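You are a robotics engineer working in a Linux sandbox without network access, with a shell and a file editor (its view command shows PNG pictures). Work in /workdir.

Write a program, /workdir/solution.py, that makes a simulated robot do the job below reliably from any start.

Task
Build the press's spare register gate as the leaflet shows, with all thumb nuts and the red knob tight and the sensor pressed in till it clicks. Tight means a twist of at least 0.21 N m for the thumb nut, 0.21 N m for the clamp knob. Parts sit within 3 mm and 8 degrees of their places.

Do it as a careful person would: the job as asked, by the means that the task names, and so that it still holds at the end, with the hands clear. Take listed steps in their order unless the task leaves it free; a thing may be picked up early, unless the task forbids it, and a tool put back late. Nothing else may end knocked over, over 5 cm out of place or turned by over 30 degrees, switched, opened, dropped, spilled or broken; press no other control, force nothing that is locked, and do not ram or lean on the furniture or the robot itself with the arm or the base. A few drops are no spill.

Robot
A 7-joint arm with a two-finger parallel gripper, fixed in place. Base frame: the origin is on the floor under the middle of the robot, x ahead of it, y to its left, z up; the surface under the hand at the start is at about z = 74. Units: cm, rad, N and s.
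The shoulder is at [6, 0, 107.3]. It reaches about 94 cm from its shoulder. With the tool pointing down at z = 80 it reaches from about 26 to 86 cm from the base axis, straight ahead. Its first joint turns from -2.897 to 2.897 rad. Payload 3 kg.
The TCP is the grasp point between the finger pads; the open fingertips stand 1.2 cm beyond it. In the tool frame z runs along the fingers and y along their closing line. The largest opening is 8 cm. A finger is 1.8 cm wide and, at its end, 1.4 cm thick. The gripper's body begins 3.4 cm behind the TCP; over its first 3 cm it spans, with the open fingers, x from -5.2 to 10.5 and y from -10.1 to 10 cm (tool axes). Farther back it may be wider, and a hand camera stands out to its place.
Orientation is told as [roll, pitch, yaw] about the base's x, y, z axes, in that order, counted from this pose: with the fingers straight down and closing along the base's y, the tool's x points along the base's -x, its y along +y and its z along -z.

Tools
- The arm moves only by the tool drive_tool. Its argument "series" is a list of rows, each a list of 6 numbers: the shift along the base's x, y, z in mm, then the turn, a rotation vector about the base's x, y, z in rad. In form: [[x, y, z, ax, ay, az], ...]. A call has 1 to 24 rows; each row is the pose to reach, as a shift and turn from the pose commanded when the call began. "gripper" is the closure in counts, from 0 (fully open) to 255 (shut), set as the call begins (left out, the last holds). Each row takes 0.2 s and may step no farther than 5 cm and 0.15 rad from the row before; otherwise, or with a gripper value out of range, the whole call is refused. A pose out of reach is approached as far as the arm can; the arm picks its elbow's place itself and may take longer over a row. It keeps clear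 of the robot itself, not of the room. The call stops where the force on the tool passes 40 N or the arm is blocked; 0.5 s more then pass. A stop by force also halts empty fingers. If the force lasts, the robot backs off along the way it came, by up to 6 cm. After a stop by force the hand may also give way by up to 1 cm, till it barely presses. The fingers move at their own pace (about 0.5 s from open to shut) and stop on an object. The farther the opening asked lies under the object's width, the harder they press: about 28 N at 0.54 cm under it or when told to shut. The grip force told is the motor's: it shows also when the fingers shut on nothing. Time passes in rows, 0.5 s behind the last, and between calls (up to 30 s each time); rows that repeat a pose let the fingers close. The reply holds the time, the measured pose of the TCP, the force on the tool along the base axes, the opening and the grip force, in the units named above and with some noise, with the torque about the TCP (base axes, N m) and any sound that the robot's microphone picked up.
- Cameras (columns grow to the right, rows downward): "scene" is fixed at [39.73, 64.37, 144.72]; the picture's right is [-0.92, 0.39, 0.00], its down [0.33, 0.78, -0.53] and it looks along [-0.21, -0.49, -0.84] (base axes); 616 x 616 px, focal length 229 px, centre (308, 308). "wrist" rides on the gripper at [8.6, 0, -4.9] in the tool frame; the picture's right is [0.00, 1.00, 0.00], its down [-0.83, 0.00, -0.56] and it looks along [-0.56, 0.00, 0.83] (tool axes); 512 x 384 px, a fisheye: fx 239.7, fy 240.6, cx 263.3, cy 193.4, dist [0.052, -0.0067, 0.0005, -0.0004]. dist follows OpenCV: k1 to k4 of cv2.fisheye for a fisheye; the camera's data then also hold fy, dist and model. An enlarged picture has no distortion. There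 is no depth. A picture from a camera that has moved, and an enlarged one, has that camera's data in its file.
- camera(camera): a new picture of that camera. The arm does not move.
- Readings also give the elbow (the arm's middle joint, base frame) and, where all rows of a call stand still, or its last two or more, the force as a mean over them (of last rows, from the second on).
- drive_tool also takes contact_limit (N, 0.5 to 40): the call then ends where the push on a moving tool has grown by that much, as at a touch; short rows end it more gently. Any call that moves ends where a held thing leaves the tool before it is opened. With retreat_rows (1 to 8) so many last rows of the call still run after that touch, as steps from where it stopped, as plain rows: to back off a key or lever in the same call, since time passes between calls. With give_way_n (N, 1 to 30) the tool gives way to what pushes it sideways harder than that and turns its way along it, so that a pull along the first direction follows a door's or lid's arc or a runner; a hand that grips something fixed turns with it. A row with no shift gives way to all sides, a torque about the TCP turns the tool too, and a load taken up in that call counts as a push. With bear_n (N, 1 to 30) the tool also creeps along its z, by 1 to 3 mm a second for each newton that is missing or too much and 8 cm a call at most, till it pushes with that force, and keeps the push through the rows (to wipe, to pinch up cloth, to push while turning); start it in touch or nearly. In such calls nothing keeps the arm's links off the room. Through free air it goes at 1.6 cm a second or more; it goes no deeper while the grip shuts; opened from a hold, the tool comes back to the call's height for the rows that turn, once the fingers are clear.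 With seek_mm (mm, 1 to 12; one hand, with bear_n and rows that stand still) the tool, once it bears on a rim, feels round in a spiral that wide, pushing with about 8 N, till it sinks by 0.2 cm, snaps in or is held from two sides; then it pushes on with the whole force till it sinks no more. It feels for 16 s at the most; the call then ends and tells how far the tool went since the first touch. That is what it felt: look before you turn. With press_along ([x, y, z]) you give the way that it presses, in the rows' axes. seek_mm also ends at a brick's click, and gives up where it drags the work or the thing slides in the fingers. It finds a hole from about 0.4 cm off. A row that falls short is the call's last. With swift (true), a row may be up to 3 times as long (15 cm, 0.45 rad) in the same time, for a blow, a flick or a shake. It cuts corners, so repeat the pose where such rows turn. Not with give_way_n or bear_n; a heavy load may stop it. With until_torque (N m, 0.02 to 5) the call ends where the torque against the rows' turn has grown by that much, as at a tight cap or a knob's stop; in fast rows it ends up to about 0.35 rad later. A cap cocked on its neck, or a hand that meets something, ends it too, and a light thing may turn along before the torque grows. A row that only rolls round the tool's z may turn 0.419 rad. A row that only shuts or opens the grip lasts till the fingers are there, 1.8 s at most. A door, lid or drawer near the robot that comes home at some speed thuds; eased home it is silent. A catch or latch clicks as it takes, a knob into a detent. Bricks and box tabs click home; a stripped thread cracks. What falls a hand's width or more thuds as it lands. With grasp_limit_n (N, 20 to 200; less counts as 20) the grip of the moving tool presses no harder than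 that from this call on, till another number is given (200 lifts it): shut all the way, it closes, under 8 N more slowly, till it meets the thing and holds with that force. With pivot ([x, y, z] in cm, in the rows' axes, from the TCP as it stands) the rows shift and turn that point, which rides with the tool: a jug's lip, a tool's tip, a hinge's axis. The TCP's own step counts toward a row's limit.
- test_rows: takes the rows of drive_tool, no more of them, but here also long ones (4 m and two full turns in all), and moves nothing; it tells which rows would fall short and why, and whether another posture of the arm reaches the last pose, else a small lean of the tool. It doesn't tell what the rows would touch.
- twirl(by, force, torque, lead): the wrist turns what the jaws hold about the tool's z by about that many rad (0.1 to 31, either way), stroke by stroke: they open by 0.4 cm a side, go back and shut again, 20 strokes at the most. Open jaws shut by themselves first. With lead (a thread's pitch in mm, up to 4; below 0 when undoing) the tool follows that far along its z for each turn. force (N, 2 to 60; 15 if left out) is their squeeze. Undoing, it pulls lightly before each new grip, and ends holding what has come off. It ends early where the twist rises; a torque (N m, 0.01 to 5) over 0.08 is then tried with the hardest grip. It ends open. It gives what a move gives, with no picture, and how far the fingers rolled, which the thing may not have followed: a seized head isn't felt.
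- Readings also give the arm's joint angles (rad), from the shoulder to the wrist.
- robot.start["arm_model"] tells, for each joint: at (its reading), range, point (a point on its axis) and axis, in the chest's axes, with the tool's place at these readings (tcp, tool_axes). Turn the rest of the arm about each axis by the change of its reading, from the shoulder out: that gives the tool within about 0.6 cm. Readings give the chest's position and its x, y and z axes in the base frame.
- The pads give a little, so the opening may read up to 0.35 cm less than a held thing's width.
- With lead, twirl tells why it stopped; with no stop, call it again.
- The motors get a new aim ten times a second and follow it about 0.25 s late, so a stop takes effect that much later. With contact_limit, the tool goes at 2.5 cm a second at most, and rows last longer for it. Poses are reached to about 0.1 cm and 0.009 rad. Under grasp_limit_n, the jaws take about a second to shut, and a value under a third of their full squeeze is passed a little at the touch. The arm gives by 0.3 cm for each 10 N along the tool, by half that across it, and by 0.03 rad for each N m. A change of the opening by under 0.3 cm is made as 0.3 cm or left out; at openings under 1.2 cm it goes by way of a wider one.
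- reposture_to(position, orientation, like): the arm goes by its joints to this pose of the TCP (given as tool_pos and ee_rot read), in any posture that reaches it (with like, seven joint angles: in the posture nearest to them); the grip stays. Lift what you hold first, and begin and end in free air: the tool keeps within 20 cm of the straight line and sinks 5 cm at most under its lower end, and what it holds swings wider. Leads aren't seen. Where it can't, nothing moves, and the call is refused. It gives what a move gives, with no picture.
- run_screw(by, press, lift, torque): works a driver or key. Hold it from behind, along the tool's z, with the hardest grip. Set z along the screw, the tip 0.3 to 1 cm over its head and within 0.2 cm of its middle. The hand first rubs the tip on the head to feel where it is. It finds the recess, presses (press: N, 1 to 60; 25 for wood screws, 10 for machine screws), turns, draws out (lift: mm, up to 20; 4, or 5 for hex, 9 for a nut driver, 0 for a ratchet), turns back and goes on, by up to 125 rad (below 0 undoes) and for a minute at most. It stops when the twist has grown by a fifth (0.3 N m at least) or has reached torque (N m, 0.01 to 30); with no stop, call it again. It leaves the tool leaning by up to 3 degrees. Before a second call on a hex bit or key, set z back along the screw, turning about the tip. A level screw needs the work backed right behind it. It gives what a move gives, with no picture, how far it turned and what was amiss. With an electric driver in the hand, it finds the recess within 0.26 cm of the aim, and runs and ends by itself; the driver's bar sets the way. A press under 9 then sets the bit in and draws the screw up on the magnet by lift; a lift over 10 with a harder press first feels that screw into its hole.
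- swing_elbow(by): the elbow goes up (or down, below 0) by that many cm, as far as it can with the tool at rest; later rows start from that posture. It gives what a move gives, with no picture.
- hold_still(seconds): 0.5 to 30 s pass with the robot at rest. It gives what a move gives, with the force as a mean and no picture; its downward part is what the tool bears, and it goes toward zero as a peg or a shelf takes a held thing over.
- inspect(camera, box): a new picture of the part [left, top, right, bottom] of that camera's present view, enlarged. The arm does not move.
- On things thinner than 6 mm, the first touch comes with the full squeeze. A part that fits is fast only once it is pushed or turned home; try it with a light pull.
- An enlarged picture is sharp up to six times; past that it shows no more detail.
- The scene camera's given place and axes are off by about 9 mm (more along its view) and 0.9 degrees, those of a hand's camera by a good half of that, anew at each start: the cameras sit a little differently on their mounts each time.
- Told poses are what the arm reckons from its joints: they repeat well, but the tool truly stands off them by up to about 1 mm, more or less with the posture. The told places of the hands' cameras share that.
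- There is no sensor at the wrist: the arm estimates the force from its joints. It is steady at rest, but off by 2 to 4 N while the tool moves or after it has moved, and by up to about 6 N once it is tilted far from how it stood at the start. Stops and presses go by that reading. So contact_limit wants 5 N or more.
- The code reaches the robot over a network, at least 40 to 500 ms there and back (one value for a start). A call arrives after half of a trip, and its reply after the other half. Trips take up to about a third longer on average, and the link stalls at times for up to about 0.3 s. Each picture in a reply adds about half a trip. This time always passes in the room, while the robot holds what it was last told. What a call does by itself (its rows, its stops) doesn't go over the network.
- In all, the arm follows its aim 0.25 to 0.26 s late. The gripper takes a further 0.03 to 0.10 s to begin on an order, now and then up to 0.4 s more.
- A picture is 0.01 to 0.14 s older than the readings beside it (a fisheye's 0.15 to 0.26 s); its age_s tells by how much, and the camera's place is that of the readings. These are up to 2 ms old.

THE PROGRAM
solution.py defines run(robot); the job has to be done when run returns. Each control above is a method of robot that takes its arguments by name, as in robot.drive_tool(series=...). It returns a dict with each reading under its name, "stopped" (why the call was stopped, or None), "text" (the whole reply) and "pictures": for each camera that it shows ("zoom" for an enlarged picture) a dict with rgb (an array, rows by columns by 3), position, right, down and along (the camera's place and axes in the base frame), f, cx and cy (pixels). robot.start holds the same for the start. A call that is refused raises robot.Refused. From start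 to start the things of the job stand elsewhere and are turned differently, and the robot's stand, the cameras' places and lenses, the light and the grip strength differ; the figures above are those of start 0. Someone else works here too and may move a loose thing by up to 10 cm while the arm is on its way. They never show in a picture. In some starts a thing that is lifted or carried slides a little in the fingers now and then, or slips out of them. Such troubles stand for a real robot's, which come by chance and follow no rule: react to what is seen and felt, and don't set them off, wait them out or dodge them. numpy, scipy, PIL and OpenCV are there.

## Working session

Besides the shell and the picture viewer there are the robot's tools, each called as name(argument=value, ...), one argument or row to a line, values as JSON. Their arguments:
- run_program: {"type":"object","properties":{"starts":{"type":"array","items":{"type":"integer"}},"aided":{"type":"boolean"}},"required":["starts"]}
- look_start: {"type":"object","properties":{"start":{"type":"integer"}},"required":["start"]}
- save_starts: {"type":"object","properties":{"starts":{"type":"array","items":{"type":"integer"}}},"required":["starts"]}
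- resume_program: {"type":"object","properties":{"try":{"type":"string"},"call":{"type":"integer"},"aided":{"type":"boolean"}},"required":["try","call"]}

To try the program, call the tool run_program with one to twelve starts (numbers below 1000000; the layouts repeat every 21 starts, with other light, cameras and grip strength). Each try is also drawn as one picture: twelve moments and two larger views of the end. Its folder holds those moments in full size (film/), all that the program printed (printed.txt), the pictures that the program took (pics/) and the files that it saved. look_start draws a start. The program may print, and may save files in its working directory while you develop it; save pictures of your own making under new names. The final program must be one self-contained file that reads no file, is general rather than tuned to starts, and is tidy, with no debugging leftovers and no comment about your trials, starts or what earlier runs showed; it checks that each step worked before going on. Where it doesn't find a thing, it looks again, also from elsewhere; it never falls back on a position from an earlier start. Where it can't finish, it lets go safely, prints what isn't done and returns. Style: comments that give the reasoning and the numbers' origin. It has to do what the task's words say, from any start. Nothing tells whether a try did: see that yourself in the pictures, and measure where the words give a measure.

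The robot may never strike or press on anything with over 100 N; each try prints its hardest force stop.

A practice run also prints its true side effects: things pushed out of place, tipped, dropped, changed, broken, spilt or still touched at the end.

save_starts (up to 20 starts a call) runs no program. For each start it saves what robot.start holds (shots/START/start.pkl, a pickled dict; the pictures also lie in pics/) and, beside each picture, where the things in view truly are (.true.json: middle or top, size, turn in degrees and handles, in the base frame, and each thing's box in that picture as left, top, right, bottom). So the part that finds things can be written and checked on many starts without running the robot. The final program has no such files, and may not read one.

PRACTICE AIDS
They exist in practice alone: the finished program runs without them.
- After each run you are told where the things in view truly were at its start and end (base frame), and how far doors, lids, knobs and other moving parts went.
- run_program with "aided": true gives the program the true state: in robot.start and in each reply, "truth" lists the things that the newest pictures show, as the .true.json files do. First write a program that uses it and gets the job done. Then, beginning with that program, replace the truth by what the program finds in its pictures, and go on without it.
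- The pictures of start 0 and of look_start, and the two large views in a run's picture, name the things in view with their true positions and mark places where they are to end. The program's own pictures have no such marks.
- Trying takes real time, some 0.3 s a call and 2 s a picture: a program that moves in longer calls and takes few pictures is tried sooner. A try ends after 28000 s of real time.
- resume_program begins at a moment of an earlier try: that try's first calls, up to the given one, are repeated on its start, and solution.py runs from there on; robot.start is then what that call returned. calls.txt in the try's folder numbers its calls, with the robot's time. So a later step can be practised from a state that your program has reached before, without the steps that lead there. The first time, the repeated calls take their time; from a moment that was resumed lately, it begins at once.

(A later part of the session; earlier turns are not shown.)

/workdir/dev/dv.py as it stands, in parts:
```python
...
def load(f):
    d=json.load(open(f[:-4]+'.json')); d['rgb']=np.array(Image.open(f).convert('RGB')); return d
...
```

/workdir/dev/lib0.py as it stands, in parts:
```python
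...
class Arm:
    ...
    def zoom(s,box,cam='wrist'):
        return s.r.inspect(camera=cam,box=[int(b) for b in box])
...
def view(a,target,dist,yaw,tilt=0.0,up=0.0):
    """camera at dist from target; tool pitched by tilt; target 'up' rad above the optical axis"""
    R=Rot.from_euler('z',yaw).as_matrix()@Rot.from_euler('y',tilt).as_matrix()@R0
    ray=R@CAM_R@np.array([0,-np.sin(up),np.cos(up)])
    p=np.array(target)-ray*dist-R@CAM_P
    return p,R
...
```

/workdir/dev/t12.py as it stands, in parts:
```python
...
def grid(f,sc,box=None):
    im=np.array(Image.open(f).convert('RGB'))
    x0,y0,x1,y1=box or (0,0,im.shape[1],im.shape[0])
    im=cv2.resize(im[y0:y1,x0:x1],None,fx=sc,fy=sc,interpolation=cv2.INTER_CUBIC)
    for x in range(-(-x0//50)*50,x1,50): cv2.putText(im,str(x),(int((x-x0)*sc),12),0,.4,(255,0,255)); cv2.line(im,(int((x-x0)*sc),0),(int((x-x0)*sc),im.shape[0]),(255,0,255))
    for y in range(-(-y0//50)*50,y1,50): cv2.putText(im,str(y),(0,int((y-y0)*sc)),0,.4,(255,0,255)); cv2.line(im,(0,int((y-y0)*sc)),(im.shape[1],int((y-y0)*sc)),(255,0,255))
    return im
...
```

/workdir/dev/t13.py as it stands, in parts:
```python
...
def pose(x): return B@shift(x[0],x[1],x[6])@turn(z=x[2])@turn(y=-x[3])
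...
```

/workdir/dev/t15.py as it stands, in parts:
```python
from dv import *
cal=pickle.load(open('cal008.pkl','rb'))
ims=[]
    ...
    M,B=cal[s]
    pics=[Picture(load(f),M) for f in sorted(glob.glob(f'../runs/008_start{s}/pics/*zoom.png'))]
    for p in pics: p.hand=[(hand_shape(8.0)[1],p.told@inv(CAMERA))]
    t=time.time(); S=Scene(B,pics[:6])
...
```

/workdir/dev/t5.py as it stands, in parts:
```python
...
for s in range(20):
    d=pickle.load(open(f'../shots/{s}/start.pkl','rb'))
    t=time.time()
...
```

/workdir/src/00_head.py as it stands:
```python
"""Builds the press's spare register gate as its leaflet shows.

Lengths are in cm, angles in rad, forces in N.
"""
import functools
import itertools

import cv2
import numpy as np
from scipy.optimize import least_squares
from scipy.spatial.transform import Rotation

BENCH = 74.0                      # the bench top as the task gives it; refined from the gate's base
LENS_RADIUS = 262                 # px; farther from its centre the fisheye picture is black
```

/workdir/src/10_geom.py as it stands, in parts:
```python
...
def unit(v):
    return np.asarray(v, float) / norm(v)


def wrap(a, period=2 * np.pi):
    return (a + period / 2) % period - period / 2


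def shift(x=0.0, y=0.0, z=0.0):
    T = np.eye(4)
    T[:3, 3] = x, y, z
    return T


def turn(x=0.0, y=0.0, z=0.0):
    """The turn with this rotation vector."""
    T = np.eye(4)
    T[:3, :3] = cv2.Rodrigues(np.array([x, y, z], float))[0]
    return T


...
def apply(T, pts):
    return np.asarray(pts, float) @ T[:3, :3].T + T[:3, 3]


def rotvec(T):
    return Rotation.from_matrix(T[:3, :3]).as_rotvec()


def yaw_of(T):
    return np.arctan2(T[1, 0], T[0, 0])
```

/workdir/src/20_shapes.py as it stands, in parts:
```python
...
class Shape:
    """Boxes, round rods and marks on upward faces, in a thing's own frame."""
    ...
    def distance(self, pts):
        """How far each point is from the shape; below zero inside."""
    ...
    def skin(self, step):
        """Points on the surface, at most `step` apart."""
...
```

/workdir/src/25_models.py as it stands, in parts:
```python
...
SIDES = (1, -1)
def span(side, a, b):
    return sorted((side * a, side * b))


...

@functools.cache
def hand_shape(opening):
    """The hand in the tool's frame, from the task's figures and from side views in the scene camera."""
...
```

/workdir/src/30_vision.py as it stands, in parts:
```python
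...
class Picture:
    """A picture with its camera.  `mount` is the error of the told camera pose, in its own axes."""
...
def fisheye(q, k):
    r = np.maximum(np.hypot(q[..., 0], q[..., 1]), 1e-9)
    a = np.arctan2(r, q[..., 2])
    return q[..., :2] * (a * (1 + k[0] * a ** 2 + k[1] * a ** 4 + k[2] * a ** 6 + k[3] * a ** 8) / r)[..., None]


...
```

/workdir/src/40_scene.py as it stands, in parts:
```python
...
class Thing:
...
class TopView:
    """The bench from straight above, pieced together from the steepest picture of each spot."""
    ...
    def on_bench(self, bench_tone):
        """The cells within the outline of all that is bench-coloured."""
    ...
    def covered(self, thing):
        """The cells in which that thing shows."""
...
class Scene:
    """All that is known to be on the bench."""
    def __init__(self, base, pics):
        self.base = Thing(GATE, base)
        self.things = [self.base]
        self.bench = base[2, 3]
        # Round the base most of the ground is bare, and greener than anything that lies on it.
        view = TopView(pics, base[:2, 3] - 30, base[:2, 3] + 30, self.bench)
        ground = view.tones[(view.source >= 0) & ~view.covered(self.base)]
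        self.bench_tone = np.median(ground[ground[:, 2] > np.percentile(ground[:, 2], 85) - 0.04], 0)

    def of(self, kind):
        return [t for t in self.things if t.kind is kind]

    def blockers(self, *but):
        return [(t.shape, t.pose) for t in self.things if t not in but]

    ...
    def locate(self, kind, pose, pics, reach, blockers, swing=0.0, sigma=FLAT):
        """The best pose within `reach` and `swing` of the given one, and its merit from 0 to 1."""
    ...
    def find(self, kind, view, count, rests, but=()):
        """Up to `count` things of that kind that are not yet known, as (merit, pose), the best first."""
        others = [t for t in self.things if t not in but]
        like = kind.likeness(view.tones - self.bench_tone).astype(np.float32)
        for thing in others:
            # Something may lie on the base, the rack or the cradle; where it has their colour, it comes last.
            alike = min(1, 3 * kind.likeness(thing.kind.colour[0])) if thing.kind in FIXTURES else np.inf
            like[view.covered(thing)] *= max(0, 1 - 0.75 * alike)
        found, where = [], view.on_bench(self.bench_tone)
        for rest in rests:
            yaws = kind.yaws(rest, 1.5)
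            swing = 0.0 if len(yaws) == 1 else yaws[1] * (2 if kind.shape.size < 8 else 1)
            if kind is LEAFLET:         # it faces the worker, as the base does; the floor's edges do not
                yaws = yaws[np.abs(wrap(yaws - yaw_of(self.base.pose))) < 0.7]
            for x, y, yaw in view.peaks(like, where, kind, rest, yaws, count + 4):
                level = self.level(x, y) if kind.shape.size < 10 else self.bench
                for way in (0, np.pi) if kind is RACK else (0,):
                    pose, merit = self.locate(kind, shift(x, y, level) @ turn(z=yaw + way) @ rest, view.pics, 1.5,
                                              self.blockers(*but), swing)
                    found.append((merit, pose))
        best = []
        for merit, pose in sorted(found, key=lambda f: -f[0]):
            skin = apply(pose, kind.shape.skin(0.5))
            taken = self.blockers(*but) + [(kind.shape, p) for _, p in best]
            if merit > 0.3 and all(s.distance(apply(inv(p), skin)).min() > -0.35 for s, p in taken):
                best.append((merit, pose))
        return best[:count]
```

```bash
cd /workdir && python - <<'E'
s=open('src/40_scene.py').read()
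s=s.replace("skin = apply(pose, kind.shape.skin(0.5))","skin = apply(pose, np.vstack([kind.shape.skin(0.5), kind.cores[0].middle]))")
s=s.replace('''        self.bench = base[2, 3]
''','''        self.bench = base[2, 3]
        self.clutter = np.zeros((0, 3))         # points on things that are no part of the job
        self.bare = np.zeros((0, 3))            # points on the open bench
''')
s+='''
    def map_ground(self, view):
        """Sorts the rest of the bench into open ground and clutter, which is taken to be 1 cm high."""
        known = np.any([view.covered(t) for t in self.things], 0).astype(np.uint8)
        ground = (view.on_bench(self.bench_tone) > 0) & (view.source >= 0)
        odd = ground & (np.abs(view.tones - self.bench_tone) > (1.2, 0.2, 0.09)).any(-1)
        odd = cv2.erode((odd & (cv2.dilate(known, np.ones((7, 7))) == 0)).astype(np.uint8), np.ones((2, 2))) > 0
        self.clutter = view.grid[odd]
        inland = cv2.erode(ground.astype(np.uint8), np.ones((33, 33)), borderValue=0)       # 4 cm from the edge
        self.bare = view.grid[::8, ::8][inland[::8, ::8] > 0] * (1, 1, 0) + (0, 0, self.bench)


class Relief:
    """The heights of all that is on the bench.  What clears it can always rise straight up."""
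    CELL = 0.2
    MARGINS = (0.0, 0.2, 0.4, 0.8, 1.6)

    def __init__(self, scene, *but):
        self.low = scene.base.pose[:2, 3] - 90
        heights = np.full((900, 900), scene.bench, np.float32)
        for pts in [apply(t.pose, t.shape.skin(0.15)) for t in scene.things if t not in but] + [scene.clutter]:
            np.maximum.at(heights, self.cells(pts), pts[:, 2])
        self.widened = [heights]
        for n in np.round(np.array(self.MARGINS[1:]) / self.CELL).astype(int):
            k = np.arange(-n, n + 1)
            self.widened.append(cv2.dilate(heights, (np.hypot(k[None], k[:, None]) < n + 0.5).astype(np.uint8)))

    def cells(self, pts):
        ij = np.clip(((pts[..., :2] - self.low) / self.CELL).astype(int), 0, 899)
        return ij[..., 0], ij[..., 1]

    def gaps(self, poses, pts):
        """For each margin and pose: the least height of the points over the relief widened by that margin."""
        world = pts @ poses[:, :3, :3].transpose(0, 2, 1) + poses[:, None, :3, 3]
        cells = self.cells(world)
        return np.array([(world[..., 2] - heights[cells]).min(1) for heights in self.widened])

    def room(self, poses, pts, over=0.1):
        """The widest of the margins that each pose keeps; below zero where it touches."""
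        return np.array((-1.0,) + self.MARGINS)[(self.gaps(poses, pts) > over).sum(0)]
'''
open('src/40_scene.py','w').write(s)
s=open('src/25_models.py').read()
i=s.index('@functools.cache\ndef hand_shape')
s=s[:i]+'''
# ---------------------------------------------------------------- the hand, in the tool's frame
# From the task's figures, and from side views in the scene camera.
DOWN = np.diag([-1.0, 1, -1, 1])        # the tool's pose at zero roll, pitch and yaw
CAMERA = shift(8.6, 0, -4.9)            # its axes: right, down, along
CAMERA[:3, :3] = np.array([(0, 1, 0), (-0.8267, 0, -0.5627), (-0.5627, 0, 0.8267)]).T
PALM = [(-2.1, 2.1, -10.2, 10.2, -5.5, -3.4), (-3.0, 3.0, -10.4, 10.4, -11, -5.5), (-5.2, -2.5, -2, 2, -8.4, -4.5),
        (7.2, 11.1, -1.7, 1.7, -8.3, -4.7), (3, 8, -0.6, 0.6, -10, -7)]          # the last two: camera and bracket
WRIST = Shape(boxes=[(-6, 8, -9, 9, -15.5, -10)], rods=[(0, 0, 14, -28, -15.5)])


def finger_boxes(opening):
    h = opening / 2
    return [box for s in SIDES for box in ((-0.9, 0.9, *span(s, h, h + 1.45), -0.7, 1.2),
                                           (-1.0, 1.0, *span(s, h + 0.6, h + 2.1), -1.4, -0.7),
                                           (-1.05, 1.05, *span(s, h + 1.2, h + 2.75), -3.4, -1.4))]


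@functools.cache
def hand_shape(opening):
    """As much of the hand as its camera can see."""
    return Shape(hidden=finger_boxes(opening) + PALM[:1], slack=0.15)


@functools.cache
def hand_points(opening):
    """Points on the hand, close enough that no stud fits between those that come near one."""
    palm = Shape(boxes=PALM)
    near = palm.skin(0.55)
    return np.vstack([Shape(boxes=finger_boxes(opening)).skin(0.5), near[near[:, 2] > -6.2] + (0, 0, 0.2),
                      palm.skin(1.6), WRIST.skin(4.0)])
'''
open('src/25_models.py','w').write(s)
E
sed -i 's/hand_shape(8.0)\[1\]/hand_shape(8.0)/' dev/*.py
cat > src/50_arm.py <<'E'


# ---------------------------------------------------------------- the arm
class Trouble(Exception):
    """A step did not work out."""


def polar(T):
    """A tool pose as bearing, radius, height, yaw against the bearing, and lean (two numbers).

    Paths that are straight in these keep off the robot and inside the range of its last joint,
    which allows a yaw of -2.08 to 3.65 against the bearing.
    """
    upright = T @ DOWN
    axis = np.cross((0, 0, 1), upright[:3, 2])
    lean = axis * np.arctan2(norm(axis), upright[2, 2]) / max(norm(axis), 1e-9)
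    yaw = yaw_of(turn(*-lean) @ upright)
    bearing = np.arctan2(T[1, 3], T[0, 3] - SHOULDER[0])
    return np.array([bearing, norm(T[:2, 3] - SHOULDER[:2]), T[2, 3], wrap(yaw - bearing - 0.785) + 0.785,
                     *apply(turn(z=-yaw), lean)[:2]])


def unpolar(v):
    bearing, radius, z, yaw, *lean = v
    return (shift(SHOULDER[0] + radius * np.cos(bearing), radius * np.sin(bearing), z)
            @ turn(z=bearing + yaw) @ turn(*lean) @ DOWN)


def between(A, B):
    """The shift and the turn, both in the robot's axes, that take pose A to pose B."""
    return np.r_[B[:3, 3] - A[:3, 3], rotvec(B @ inv(A))]


def moved(T, v):
    return shift(*(T[:3, 3] + v[:3])) @ turn(*v[3:6]) @ shift(*-T[:3, 3]) @ T


def line(A, B, step, angle=0.12):
    """Poses from A (left out) straight to B, at most `step` and `angle` apart."""
    v = between(A, B)
    n = int(max(1, np.ceil(norm(v[:3]) / step), np.ceil(norm(v[3:]) / angle)))
    return [moved(A, v * k / n) for k in range(1, n + 1)]


class Arm:
    def __init__(self, robot):
        self.robot = robot
        model = robot.start["arm_model"]
        chest = np.array(robot.start["chest position"])
        self.at, self.limits = np.array(model["at"]), np.array(model["range"])
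        self.points, self.axes = np.array(model["point"]) + chest, np.array([unit(a) for a in model["axis"]])
        self.read(robot.start)
        self.home = self.tool           # the tool's pose at the readings self.at
        self.aim, self.trust = self.tool, 0
        self.mount = np.eye(4)

    def read(self, reply):
        self.tool = shift(*reply["tool_pos"])
        self.tool[:3, :3] = Rotation.from_euler("xyz", reply["ee_rot"]).as_matrix() @ DOWN[:3, :3]
        self.opening = reply["gripper_width"]
        self.force = np.array(reply["ft_force"])
        self.joints = np.array(reply["joint angles"])
        self.stopped, self.text = reply["stopped"], reply["text"]

    def call(self, tool, **arguments):
        """A call after which the commanded pose is only known to be near the measured one."""
        self.read(getattr(self.robot, tool)(**arguments))
        self.aim, self.trust = self.tool, 0

    def follow(self, poses, **options):
        """Drives through the poses, one row each; tells whether it got to the end.

        Rows count from the commanded pose, which is not told.  The measured pose scatters
        round it by half a millimetre, so a running mean of the difference keeps track of it.
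        """
        poses = line(self.aim, poses[0], 4.5) + list(poses[1:])
        for k in range(0, len(poses), 24):
            rows = [between(self.aim, T) * (10, 10, 10, 1, 1, 1) for T in poses[k:k + 24]]
            self.read(self.robot.drive_tool(series=np.round(rows, 5).tolist(), **options))
            last = poses[k:k + 24][-1]
            off = between(last, self.tool)
            if self.stopped or norm(off[:3]) > 0.2 or norm(off[3:]) > 0.02:
                self.trust = 0
            self.trust = min(self.trust + 1, 4)
            self.aim = moved(last, off / self.trust)
            if self.stopped or norm(off[:3]) > 2.5:
                self.trust = 0
                return False
        return True

    def glide(self, goal, step=1.5, rest=0, **options):
        """A straight move; `rest` rows at its end let the arm come to a stand."""
        return self.follow(line(self.aim, goal, step) + [goal] * rest, **options)

    def rise(self, by, step=1.0, **options):
        return self.glide(shift(z=by) @ self.aim, step, **options)

    def set_opening(self, opening):
        """The opening falls evenly from 8 cm at 0 counts to none at 255."""
        counts = int(np.clip(255 * (1 - opening / 8.05), 0, 255))
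        self.read(self.robot.drive_tool(series=[[0.0] * 6] * 2, gripper=counts))

    def slack(self, poses):
        """How far (rad) the joints stay from their limits at each pose; below zero out of reach."""
        v = np.array([polar(T) for T in poses])
        q = np.c_[v[:, 0], np.tile((0.4, 0, 1.7, 0, 1.04), (len(v), 1)), -v[:, 3]]
        for _ in range(16):
            R, t, columns = np.tile(np.eye(3), (len(q), 1, 1)), np.zeros((len(q), 3)), []
            for point, axis, angle in zip(self.points, self.axes, (q - self.at).T):
                columns.append((R @ axis, R @ point + t))
                R = R @ Rotation.from_rotvec(np.outer(angle, axis)).as_matrix()
                t = columns[-1][1] - R @ point
            tcp = R @ self.home[:3, 3] + t
            # A radian counts as 30 cm.
            J = np.stack([np.c_[np.cross(a, tcp - p) / 30, a] for a, p in columns], -1)
            error = np.c_[(poses[:, :3, 3] - tcp) / 30,
                          Rotation.from_matrix(poses[:, :3, :3] @ (R @ self.home[:3, :3]).transpose(0, 2, 1)).as_rotvec()]
            Jt = J.transpose(0, 2, 1)
            step = (Jt @ np.linalg.solve(J @ Jt + 0.003 * np.eye(6), error[..., None]))[..., 0]
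            q = q + step / np.maximum(1, np.abs(step).max(1, keepdims=True) / 0.5)
        limits = self.limits.copy()
        limits[3, 0] = 0.5              # the elbow is straight at 0.47, and the arm is at its longest
        return np.where(norm(error, axis=1) < 0.01, np.minimum(q - limits[:, 0], limits[:, 1] - q).min(1), -1.0)

    def picture(self, point=None, radius=None):
        """A wrist picture enlarged round that point, or as wide as an enlarged one can be."""
        centre, half = np.array([263.0, 192.0]), 190
        if point is not None:
            q = apply(inv(self.tool @ CAMERA @ self.mount), point)
            half = int(np.clip(240 * radius / norm(q), 45, 190))
            centre = np.clip(fisheye(q, LENS) * 240 + centre, half, np.array([512, 384]) - half)
        box = [int(c + s * half) for s in (-1, 1) for c in centre]
        return self.develop(self.robot.inspect(camera="wrist", box=box)["pictures"]["zoom"])

    def develop(self, data):
        pic = Picture(data, self.mount)
        pic.hand = [(hand_shape(round(self.opening, 1)), self.tool)]
        return pic
E
python - <<'E'
s=open('/workdir/src/00_head.py').read()
s=s.replace('LENS_RADIUS =','SHOULDER = np.array([6.0, 0.0, 107.3])\nLENS = (0.052, -0.0067, 0.0005, -0.0004)      # the wrist camera\'s distortion, from the task\nLENS_RADIUS =')
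open('/workdir/src/00_head.py','w').write(s)
E
cat > dev/t17.py <<'E'
from dv import *
class R: start=pickle.load(open('../shots/0/start.pkl','rb'))
a=Arm(R)
for pitch,yaw in ((0,0),(-.26,0),(-.52,0),(.26,np.pi),(.52,np.pi),(.8,0)):
    rs=np.array([24,28,32,40,60,70,76,78,80,82,84,86,88]); P=np.array([shift(6+r,0,76)@turn(z=yaw)@turn(y=pitch)@DOWN for r in rs])
    t=time.time(); print(pitch,a.slack(P).round(2),round(time.time()-t,3))
print(a.slack(np.array([shift(60,20,80)@turn(z=y)@DOWN for y in np.arange(-3,3.2,.4)])).round(2))
T=shift(60,20,80)@turn(z=2)@turn(.3,.4)@DOWN; print(np.abs(unpolar(polar(T))-T).max(),len(hand_points(3.0)))
E
cd dev; python t17.py
```

```text
0 [-0.08  0.02  0.13  0.36  1.05  0.83  0.62  0.43 -0.02 -1.   -1.   -1.   -1.  ] 0.007
-0.26 [-0.21 -0.07  0.04  0.25  0.65  0.87  0.73  0.67  0.6   0.49  0.2  -1.   -1.  ] 0.007
-0.52 [-0.8  -0.62 -0.47 -0.22  0.24  0.46  0.61  0.66  0.64  0.58  0.5   0.39 -1.  ] 0.006
0.26 [-0.21 -0.07  0.04  0.25  0.5   0.5   0.51  0.51  0.51  0.49  0.2  -1.   -1.  ] 0.006
0.52 [-0.8  -0.62 -0.47 -0.22  0.24  0.46  0.5   0.5   0.5   0.5   0.5   0.39 -1.  ] 0.006
0.8 [ 0.41  0.53  0.67  0.95  0.49 -1.   -1.   -1.   -1.   -1.   -1.   -1.   -1.  ] 0.006
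[ 0.72  0.32 -0.08 -0.08  0.32  0.72  0.93  0.93  0.93  0.93  0.93  0.93  0.93  0.93  0.93  0.93]
3.552713678800501e-15 3083
```

```bash
cd /workdir && python - <<'E'
s=open('src/40_scene.py').read()
i=s.index('class Relief')
s=s[:i]+'''class Relief:
    """The heights of all that is on the bench round a point.  What clears it can always rise straight up."""
    CELLS = 400

    def __init__(self, scene, centre, cell, margins, but=()):
        self.cell, self.margins = cell, margins
        self.low = centre[:2] - cell * self.CELLS / 2
        heights = np.full((self.CELLS, self.CELLS), scene.bench, np.float32)
        near = [t for t in scene.things if t not in but and norm(t.middle - centre) < t.shape.size / 2 + 0.7 * cell * self.CELLS]
        for pts in [apply(t.pose, t.shape.skin(cell)) for t in near]:
            np.maximum.at(heights, self.cells(pts), pts[:, 2])
        for dx, dy in itertools.product((0, 0.12), repeat=2):
            np.maximum.at(heights, self.cells(scene.clutter + (dx, dy, 0)), scene.clutter[:, 2])
        heights = cv2.morphologyEx(heights, cv2.MORPH_CLOSE, np.ones((3, 3)))
        heights[[0, -1]] = heights[:, [0, -1]] = scene.bench        # what lay outside has piled up on the border
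        self.widened = []
        for n in np.round(np.array(margins) / cell).astype(int):
            k = np.arange(-n, n + 1)
            self.widened.append(cv2.dilate(heights, (np.hypot(k[None], k[:, None]) < n + 0.5).astype(np.uint8)))

    def cells(self, pts):
        ij = np.clip(((pts[..., :2] - self.low) / self.cell).astype(int), 0, self.CELLS - 1)
        return ij[..., 0], ij[..., 1]

    def gaps(self, poses, pts):
        """For each margin and pose: the least height of the points over the relief widened by that margin."""
        world = pts @ poses[:, :3, :3].transpose(0, 2, 1) + poses[:, None, :3, 3]
        cells = self.cells(world)
        return np.array([(world[..., 2] - heights[cells]).min(1) for heights in self.widened])
'''
open('src/40_scene.py','w').write(s)
E
cat > src/55_grasp.py <<'E'


# ---------------------------------------------------------------- choosing a grasp
# Where the pads may take each part: the point between them, the part's axis along which they
# close, the width there, and a price for holding it badly.  A price of POOR or more only serves
# to move the part to a better spot.
POOR = 2.0
HOLDS = {
    BAR: [((x, 0, 0.7), 1, 2.8, price) for x, price in ((0, 0), (1, 0.4), (-1, 0.4), (2, 1.2), (-2, 1.2), (4, POOR),
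                                                        (-4, POOR), (7, 3), (-7, 3))] + [((0, 0, 0.7), 2, 1.4, POOR)],
    FINGER: [((0, 0, 2.8), 1, 0.8, 0), ((0, 0, 3.3), 1, 0.8, 0.3), ((0, 0, 2.8), 0, 2.0, 0.4), ((0, 0, 2), 0, 2.0, POOR)],
    NUT: [((0, 0, 0.95), 1, 2.6, 0), ((0, 0, 0.78), 2, 1.55, POOR)],
    BLOCK: [((0, 0, 2.75), 1, 1.64, 0), ((0, 0, 3.0), 1, 1.64, 0.3), ((0, 0, 1.7), 1, 1.64, POOR),
            ((0, 0, 4.15), 1, 0.48, POOR), ((0, 0, 2.25), 2, 4.5, POOR)],
    SPRING: [((0, 0, 1.1), 1, 1.6, 0), ((0, 0, 1.5), 1, 1.6, 0.3), ((0, 0, 1), 2, 2.0, POOR)],
    BRIDGE: [((0, 2, 0.6), 1, 6.4, 0), ((0, 2.3, 0.6), 0, 2.7, 1.0)] + [((x, 0, 0.6), 1, 2.4, POOR) for x in (-2.6, 2.6)],
    SENSOR: [((0, 0, 4.5), 1, 2.2, 0), ((0, 0, 2.78), 2, 5.55, POOR), ((0, 0, 1.8), 1, 1.2, POOR)],
    PAD: [((x, 0, 1.3), 1, 1.8, 0.3 * abs(x)) for x in (0, 1.5, -1.5)] + [((0, 0, 1.3), 0, 5.0, 0.6), ((0, 0, 1.1), 2, 2.2, POOR)],
    GUIDE: [((x, 0, 0.7), 1, 2.4, 0.3 * abs(x)) for x in (0, 1.5, -1.5, 2.9, -2.9)] + [((0, 0, 0.7), 2, 1.4, POOR)],
    KNOB: [((0, 0, 0.95), 1, 3.1, 0), ((0, 0, 0.78), 2, 1.55, POOR)]}
HOLDS[DRIVE] = HOLDS[PINCH] = [((0, 0, z), 1, 2.4, 0.3 * abs(z)) for z in (0, 1.2, -1.2, 2.5, -2.5)]
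MARGINS = (0.1, 0.2, 0.4, 0.8)          # room beside the hand ...
CRAMPED = np.array([1.5, 0.7, 0.2, 0])  # ... and the price of having no more
PLAY = 0.4                              # between each pad and the part on the way down
STROKE = np.pi / 2                      # of the wrist when it turns a nut
PAD_POINTS = np.array([(x, 0, z) for x in np.linspace(-0.9, 0.9, 19) for z in np.linspace(-0.7, 1.2, 20)])

Plan = collections.namedtuple("Plan", "price width grasp pick place")      # pick and place turn the part into itself


@functools.cache
def symmetries(kind):
    spins = [turn(z=a) for a in np.linspace(0, 2 * np.pi, kind.spins or 24, endpoint=False)]
    if kind in (BLOCK, SENSOR):
        return np.array(spins)
    middle = shift(z=kind.shape.middle[2])
    return np.array(spins + [s @ middle @ turn(y=np.pi) @ inv(middle) for s in spins])


@functools.cache
def grasps(kind):
    """(price, width, the tool's pose in the part's frame), with the hand pitched every 15 degrees."""
    out = []
    for point, axis, width, price in HOLDS[kind]:
        closing = (turn(z=np.pi / 2), np.eye(4), turn(x=np.pi / 2))[axis]
        for way, pitch in itertools.product((0, np.pi) if kind.spins == 1 or axis == 2 else (0,), np.arange(-11, 13) * np.pi / 12):
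            # The point lies half a centimetre beyond the TCP, so that the fingertips pass it by 0.7 cm.
            out.append((price, width, shift(*point) @ closing @ turn(y=pitch) @ turn(z=way) @ DOWN @ shift(z=-0.5)))
    return out


def lean_price(tools):
    """The hand may lean by up to 0.9 rad, though less on the camera's side, and little across the jaws."""
    lean = np.arccos(np.clip(-tools[:, 2, 2], -1, 1))
    across = np.abs(tools[:, 2, 1])
    return np.where((lean < 0.9) & (across < 0.55), 1.5 * lean ** 2 + across, np.inf)


def bite(kind, width, grasp):
    """How widely (cm, rms) the pads touch the part."""
    pts = PAD_POINTS[kind.shape.distance(apply(grasp, PAD_POINTS + (0, width / 2 - 0.02, 0))) < 0]
    return norm(pts.std(0)) if len(pts) > 5 else 0.0


class Planner:
    def __init__(self, arm, scene, thing):
        self.arm, self.scene, self.thing, self.kind = arm, scene, thing, thing.kind
        self.reliefs = {}

    def gaps(self, pose, tools, opening):
        spot = tuple(np.round(apply(pose, self.kind.shape.middle)))
        if spot not in self.reliefs:
            self.reliefs[spot] = Relief(self.scene, np.array(spot), 0.1, MARGINS, [self.thing])
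        return self.reliefs[spot].gaps(tools, hand_points(round(opening, 1)))

    def reach_price(self, tools):
        slack = np.minimum(self.arm.slack(tools), self.arm.slack(shift(z=8) @ tools))
        return np.where(slack > 0.1, 2 * np.maximum(0.4 - slack, 0), np.inf)

    def pick(self, pose, width, grasp):
        """The price of taking the part at that pose, its symmetry, and the grasp, raised if need be."""
        turns = symmetries(self.kind)
        price = lean_price(pose @ turns @ grasp)
        turns, price = turns[price < np.inf], price[price < np.inf]
        if not len(turns):
            return np.inf, None, None
        tools = pose @ turns @ grasp
        gaps = np.minimum(*(self.gaps(pose, T, width + 2 * PLAY) for T in (tools, tools @ shift(z=-2))))
        lift = np.maximum(0.2 - gaps, 0)
        price = price + self.reach_price(tools) + CRAMPED[:, None] + lift
        # Of equally good ones, the one that needs least turning of the hand.
        price += 0.03 * np.abs([polar(T)[3] - polar(self.arm.tool)[3] for T in tools])
        margin, k = np.unravel_index(price.argmin(), price.shape)
        grasp = inv(pose @ turns[k]) @ shift(z=lift[margin, k]) @ tools[k]
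        hold = bite(self.kind, width, grasp)
        return (price[margin, k] + 8 * max(0.38 - hold, 0) if hold > 0.2 else np.inf), turns[k], grasp

    def place(self, goal, width, grasp, screwed, near):
        """The price of setting the part down at the goal, and its symmetry."""
        turns = symmetries(self.kind)
        price = lean_price(goal @ turns @ grasp)
        turns, price = turns[price < np.inf], price[price < np.inf]
        if not len(turns) or screwed and price.min() > 0.02:
            return np.inf, None
        tools = goal @ turns @ grasp
        price += 0.03 * np.abs([polar(T)[3] - polar(near)[3] for T in tools])
        stroke = [tools @ turn(z=a) for a in (np.linspace(0, STROKE, 7) if screwed else (0,))]
        gaps = np.min([self.gaps(goal, T, width + (0.8 if screwed else 0.5)) for T in stroke], 0)
        price += np.where(gaps > 0.08, CRAMPED[:, None], np.inf).min(0)
        price += np.max([self.reach_price(T) for T in stroke[::6]], 0)
        return price.min(), turns[price.argmin()]

    def carry(self, start, goal, screwed=False, poor=False):
        """The cheapest way to bring the part from one pose to the other with one grasp, or None."""
        turns = symmetries(self.kind)
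        options = [(price + lean_price(start @ turns @ G).min() + lean_price(goal @ turns @ G).min(), price, width, G)
                   for price, width, G in grasps(self.kind) if poor or price < POOR]
        best = Plan(9.0, None, None, None, None)
        for least, price, width, grasp in sorted(options, key=lambda o: o[0]):
            if least >= best.price:
                break
            taking, pick, grasp = self.pick(start, width, grasp)
            if price + taking < best.price:
                setting, place = self.place(goal, width, grasp, screwed, start @ pick @ grasp)
                if price + taking + setting < best.price:
                    best = Plan(price + taking + setting, width, grasp, pick, place)
        return None if best.grasp is None else best
E
sed -i 's/^import functools/import collections\nimport functools/' src/00_head.py
cat > src/27_seats.py <<'E'


# ---------------------------------------------------------------- the leaflet's steps
# Each seat: its name, the part, the seat of what carries it (None for the base), the part's pose
# on that, and how far over its seat the part can first touch a stud or a rim.
Seat = collections.namedtuple("Seat", "name kind on pose entry")
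ACROSS = turn(z=np.pi / 2)
SIDE_NAMES = ((1, "left"), (-1, "right"))
SEATS = (
    [Seat("head stop bar", BAR, None, shift(6.7, 0, 2.0) @ ACROSS, 2.6)]
    + [Seat(f"{name} bar nut", NUT, None, shift(6.7, s * 10.8, 3.4), 1.2) for s, name in SIDE_NAMES]
    + [Seat(f"stop finger {k + 1}", FINGER, "head stop bar", shift(x), 1.4) for k, x in enumerate(SLOTS)]
    + [Seat("drive roller", DRIVE, None, shift(z=2.4) @ ON_SIDE, 5.4),
       Seat("pinch roller", PINCH, None, shift(z=4.8) @ ON_SIDE, 3.0)]
    + [Seat(f"{name} block", BLOCK, None, shift(0, s * 10.9, 5.4), 1.8) for s, name in SIDE_NAMES]
    + [Seat(f"{name} spring", SPRING, f"{name} block", shift(z=3.3), 1.2) for _, name in SIDE_NAMES]
    + [Seat("bridge bar", BRIDGE, None, shift(z=10.9) @ ACROSS, 2.4)]
    + [Seat(f"{name} bridge nut", NUT, None, shift(0, s * 13.1, 12.1), 1.2) for s, name in SIDE_NAMES]
    + [Seat("sheet sensor", SENSOR, "bridge bar", shift(0, 3.8, -1.8), 3.0),
       Seat("jogger pad", PAD, None, shift(-8.1, 11.4, 3.6), 1.3),
       Seat("side guide", GUIDE, None, shift(-8.1, -11.4, 3.6), 2.7),
       Seat("clamp knob", KNOB, None, shift(-10.3, -11.4, 5.0), 1.3)])
SCREWED = (NUT, KNOB)
COUNTS = collections.Counter(seat.kind for seat in SEATS)
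E
cat > dev/t18.py <<'E'
from dv import *
cal=pickle.load(open('cal008.pkl','rb'))
def scene_of(s):
    M,B=cal[s]
    pics=[Picture(load(f),M) for f in sorted(glob.glob(f'../runs/008_start{s}/pics/*zoom.png'))]
    for p in pics: p.hand=[(hand_shape(8.0),p.told@inv(CAMERA))]
    S=Scene(B,pics[:6]); c=apply(B,[(x,y,0) for x in (-26,34) for y in (-58,52)])
    V=TopView(pics,c.min(0)[:2],c.max(0)[:2],S.bench+1)
    for k in (LEAFLET,RACK,DRIVE,PINCH,BRIDGE,BAR,GUIDE,PAD,SENSOR,KNOB,SPRING,BLOCK,NUT):
        r=S.find(k,V,COUNTS[k] or 1,k.rests[:1]); S.things+=[Thing(k,p) for _,p in r]
        if k is LEAFLET: S.things.append(Thing(STAND,r[0][1]@inv(k.rests[0])))
        if k is RACK: S.things+=[Thing(FINGER,r[0][1]@x) for x in RACK_SEATS]
        if k is PINCH:
            d=S.of(DRIVE)[0].pose; flat=shift(*d[:2,3],S.bench)@turn(z=np.arctan2(d[1,2],d[0,2]))
            S.things.append(Thing(CRADLE,max([S.locate(CRADLE,flat@shift(y=y),pics,.3,S.blockers()) for y in (3,-3)],key=lambda f:f[1])[0]))
    S.map_ground(V); return S
for s in map(int,sys.argv[1:]):
    class R: start=pickle.load(open(f'../shots/{s}/start.pkl','rb'))
    a=Arm(R); S=scene_of(s); done={None:S.base}; out=f'{s} clutter {len(S.clutter)}: '; t=time.time()
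    for seat in SEATS:
        goal=done[seat.on].pose@seat.pose
        th=min([x for x in S.of(seat.kind) if not x.seated],key=lambda x:norm(x.middle-goal[:3,3]))
        p=Planner(a,S,th).carry(th.pose,goal,seat.kind in SCREWED)
        lean=lambda T:int(round(np.degrees(np.arccos(-T[2,2]))))
        out+=f'{seat.kind.name.split()[-1]} '+(f'{p.price:.1f}({lean(th.pose@p.pick@p.grasp)},{lean(goal@p.place@p.grasp)}) ' if p else 'NONE ')
        th.pose=goal; th.seated=True; done[seat.name]=th
    print(out,round(time.time()-t))
E
cd dev; python t18.py 0 2 4 6 8 > /tmp/a.txt & python t18.py 1 3 5 7 9; wait; cat /tmp/a.txt
```

```text
1 clutter 937: bar 3.1(15,15) nut 0.3(0,0) nut NONE finger 0.1(0,0) finger 0.1(0,0) finger 0.1(0,0) finger 0.1(0,0) roller NONE roller 0.1(0,0) block 0.9(15,15) block 0.8(15,15) spring 0.2(0,0) spring 0.3(0,0) bar 0.4(0,0) nut 0.5(0,0) nut 0.0(0,0) sensor 2.2(45,45) pad 0.3(15,15) guide 1.6(15,15) knob NONE  18
3 clutter 999: bar 1.3(15,15) nut 0.4(0,0) nut 2.0(0,0) finger 0.1(0,0) finger 0.1(0,0) finger 0.1(0,0) finger 0.1(0,0) roller NONE roller 0.1(0,0) block 0.8(15,15) block 1.0(15,15) spring 0.3(0,0) spring 0.2(0,0) bar 0.9(15,15) nut 0.0(0,0) nut NONE sensor NONE pad 0.8(15,15) guide 1.0(15,15) knob NONE  16
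5 clutter 811: bar 1.9(0,0) nut 0.3(0,0) nut NONE finger 0.1(0,0) finger 0.1(0,0) finger 0.1(0,0) finger 0.1(0,0) roller NONE roller 1.3(21,15) block NONE block 0.7(15,15) spring 0.3(0,0) spring 0.2(0,0) bar 0.6(0,0) nut 0.0(0,0) nut NONE sensor 2.1(45,45) pad 0.3(15,15) guide 0.7(15,15) knob NONE  18
7 clutter 955: bar 0.7(0,0) nut 0.5(0,0) nut NONE finger 0.1(0,0) finger 0.1(0,0) finger 0.1(0,0) finger 0.1(0,0) roller NONE roller 0.4(15,0) block 1.1(15,15) block 0.8(15,15) spring 0.3(0,0) spring 0.2(0,0) bar 0.4(0,0) nut 0.1(0,0) nut 0.1(0,0) sensor NONE pad 0.8(15,15) guide 2.3(15,15) knob NONE  15
9 clutter 962: bar 0.5(0,0) nut 0.3(0,0) nut 1.6(0,0) finger 0.1(0,0) finger 0.1(0,0) finger 0.1(0,0) finger 0.1(0,0) roller NONE roller 0.1(0,0) block NONE block 0.8(15,15) spring 0.8(15,15) spring 0.5(15,15) bar 0.4(0,0) nut NONE nut NONE sensor NONE pad 1.4(15,15) guide 3.5(0,0) knob NONE  18
0 clutter 979: bar 1.9(15,15) nut 0.4(0,0) nut 1.2(0,0) finger 0.1(0,0) finger 0.1(0,0) finger 0.1(0,0) finger 0.1(0,0) roller NONE roller 0.7(21,15) block 0.8(15,15) block NONE spring 0.5(15,15) spring 0.2(0,0) bar 0.4(0,0) nut 0.7(0,0) nut 0.0(0,0) sensor NONE pad 0.5(15,15) guide 0.8(0,0) knob NONE  17
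2 clutter 799: bar 2.7(15,15) nut 0.3(0,0) nut NONE finger 0.1(0,0) finger 0.1(0,0) finger 0.1(0,0) finger 0.1(0,0) roller NONE roller 0.3(15,15) block 1.1(15,15) block 0.8(15,15) spring 0.2(0,0) spring 0.2(0,0) bar 0.4(0,0) nut 0.0(0,0) nut 0.0(0,0) sensor NONE pad 0.6(15,15) guide 0.8(15,15) knob NONE  15
4 clutter 950: bar 0.8(0,0) nut 1.2(0,0) nut 2.0(0,0) finger 0.0(0,0) finger 0.1(0,0) finger 0.1(0,0) finger 0.1(0,0) roller NONE roller 0.7(21,15) block 0.8(15,15) block 0.8(15,15) spring 0.2(0,0) spring 0.7(15,15) bar 0.5(0,0) nut 0.0(0,0) nut 0.0(0,0) sensor 2.2(45,45) pad 0.3(15,15) guide 0.7(15,15) knob NONE  16
6 clutter 924: bar 0.7(0,0) nut NONE nut NONE finger 0.1(0,0) finger 0.1(0,0) finger 0.1(0,0) finger 0.1(0,0) roller NONE roller 0.3(15,15) block 2.3(30,30) block 0.8(15,15) spring 0.5(15,15) spring 0.2(0,0) bar 0.4(0,0) nut 0.4(0,0) nut 0.0(0,0) sensor NONE pad 0.3(15,15) guide 1.2(0,0) knob NONE  16
8 clutter 897: bar 1.5(0,0) nut 0.9(0,0) nut 1.6(0,0) finger 0.0(0,0) finger 0.1(0,0) finger 0.1(0,0) finger 0.1(0,0) roller NONE roller 0.1(0,0) block 0.8(15,15) block 0.9(15,15) spring 0.7(15,15) spring 0.2(0,0) bar 0.4(0,0) nut 0.1(0,0) nut NONE sensor NONE pad 0.2(15,15) guide 0.7(0,0) knob NONE  16
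```

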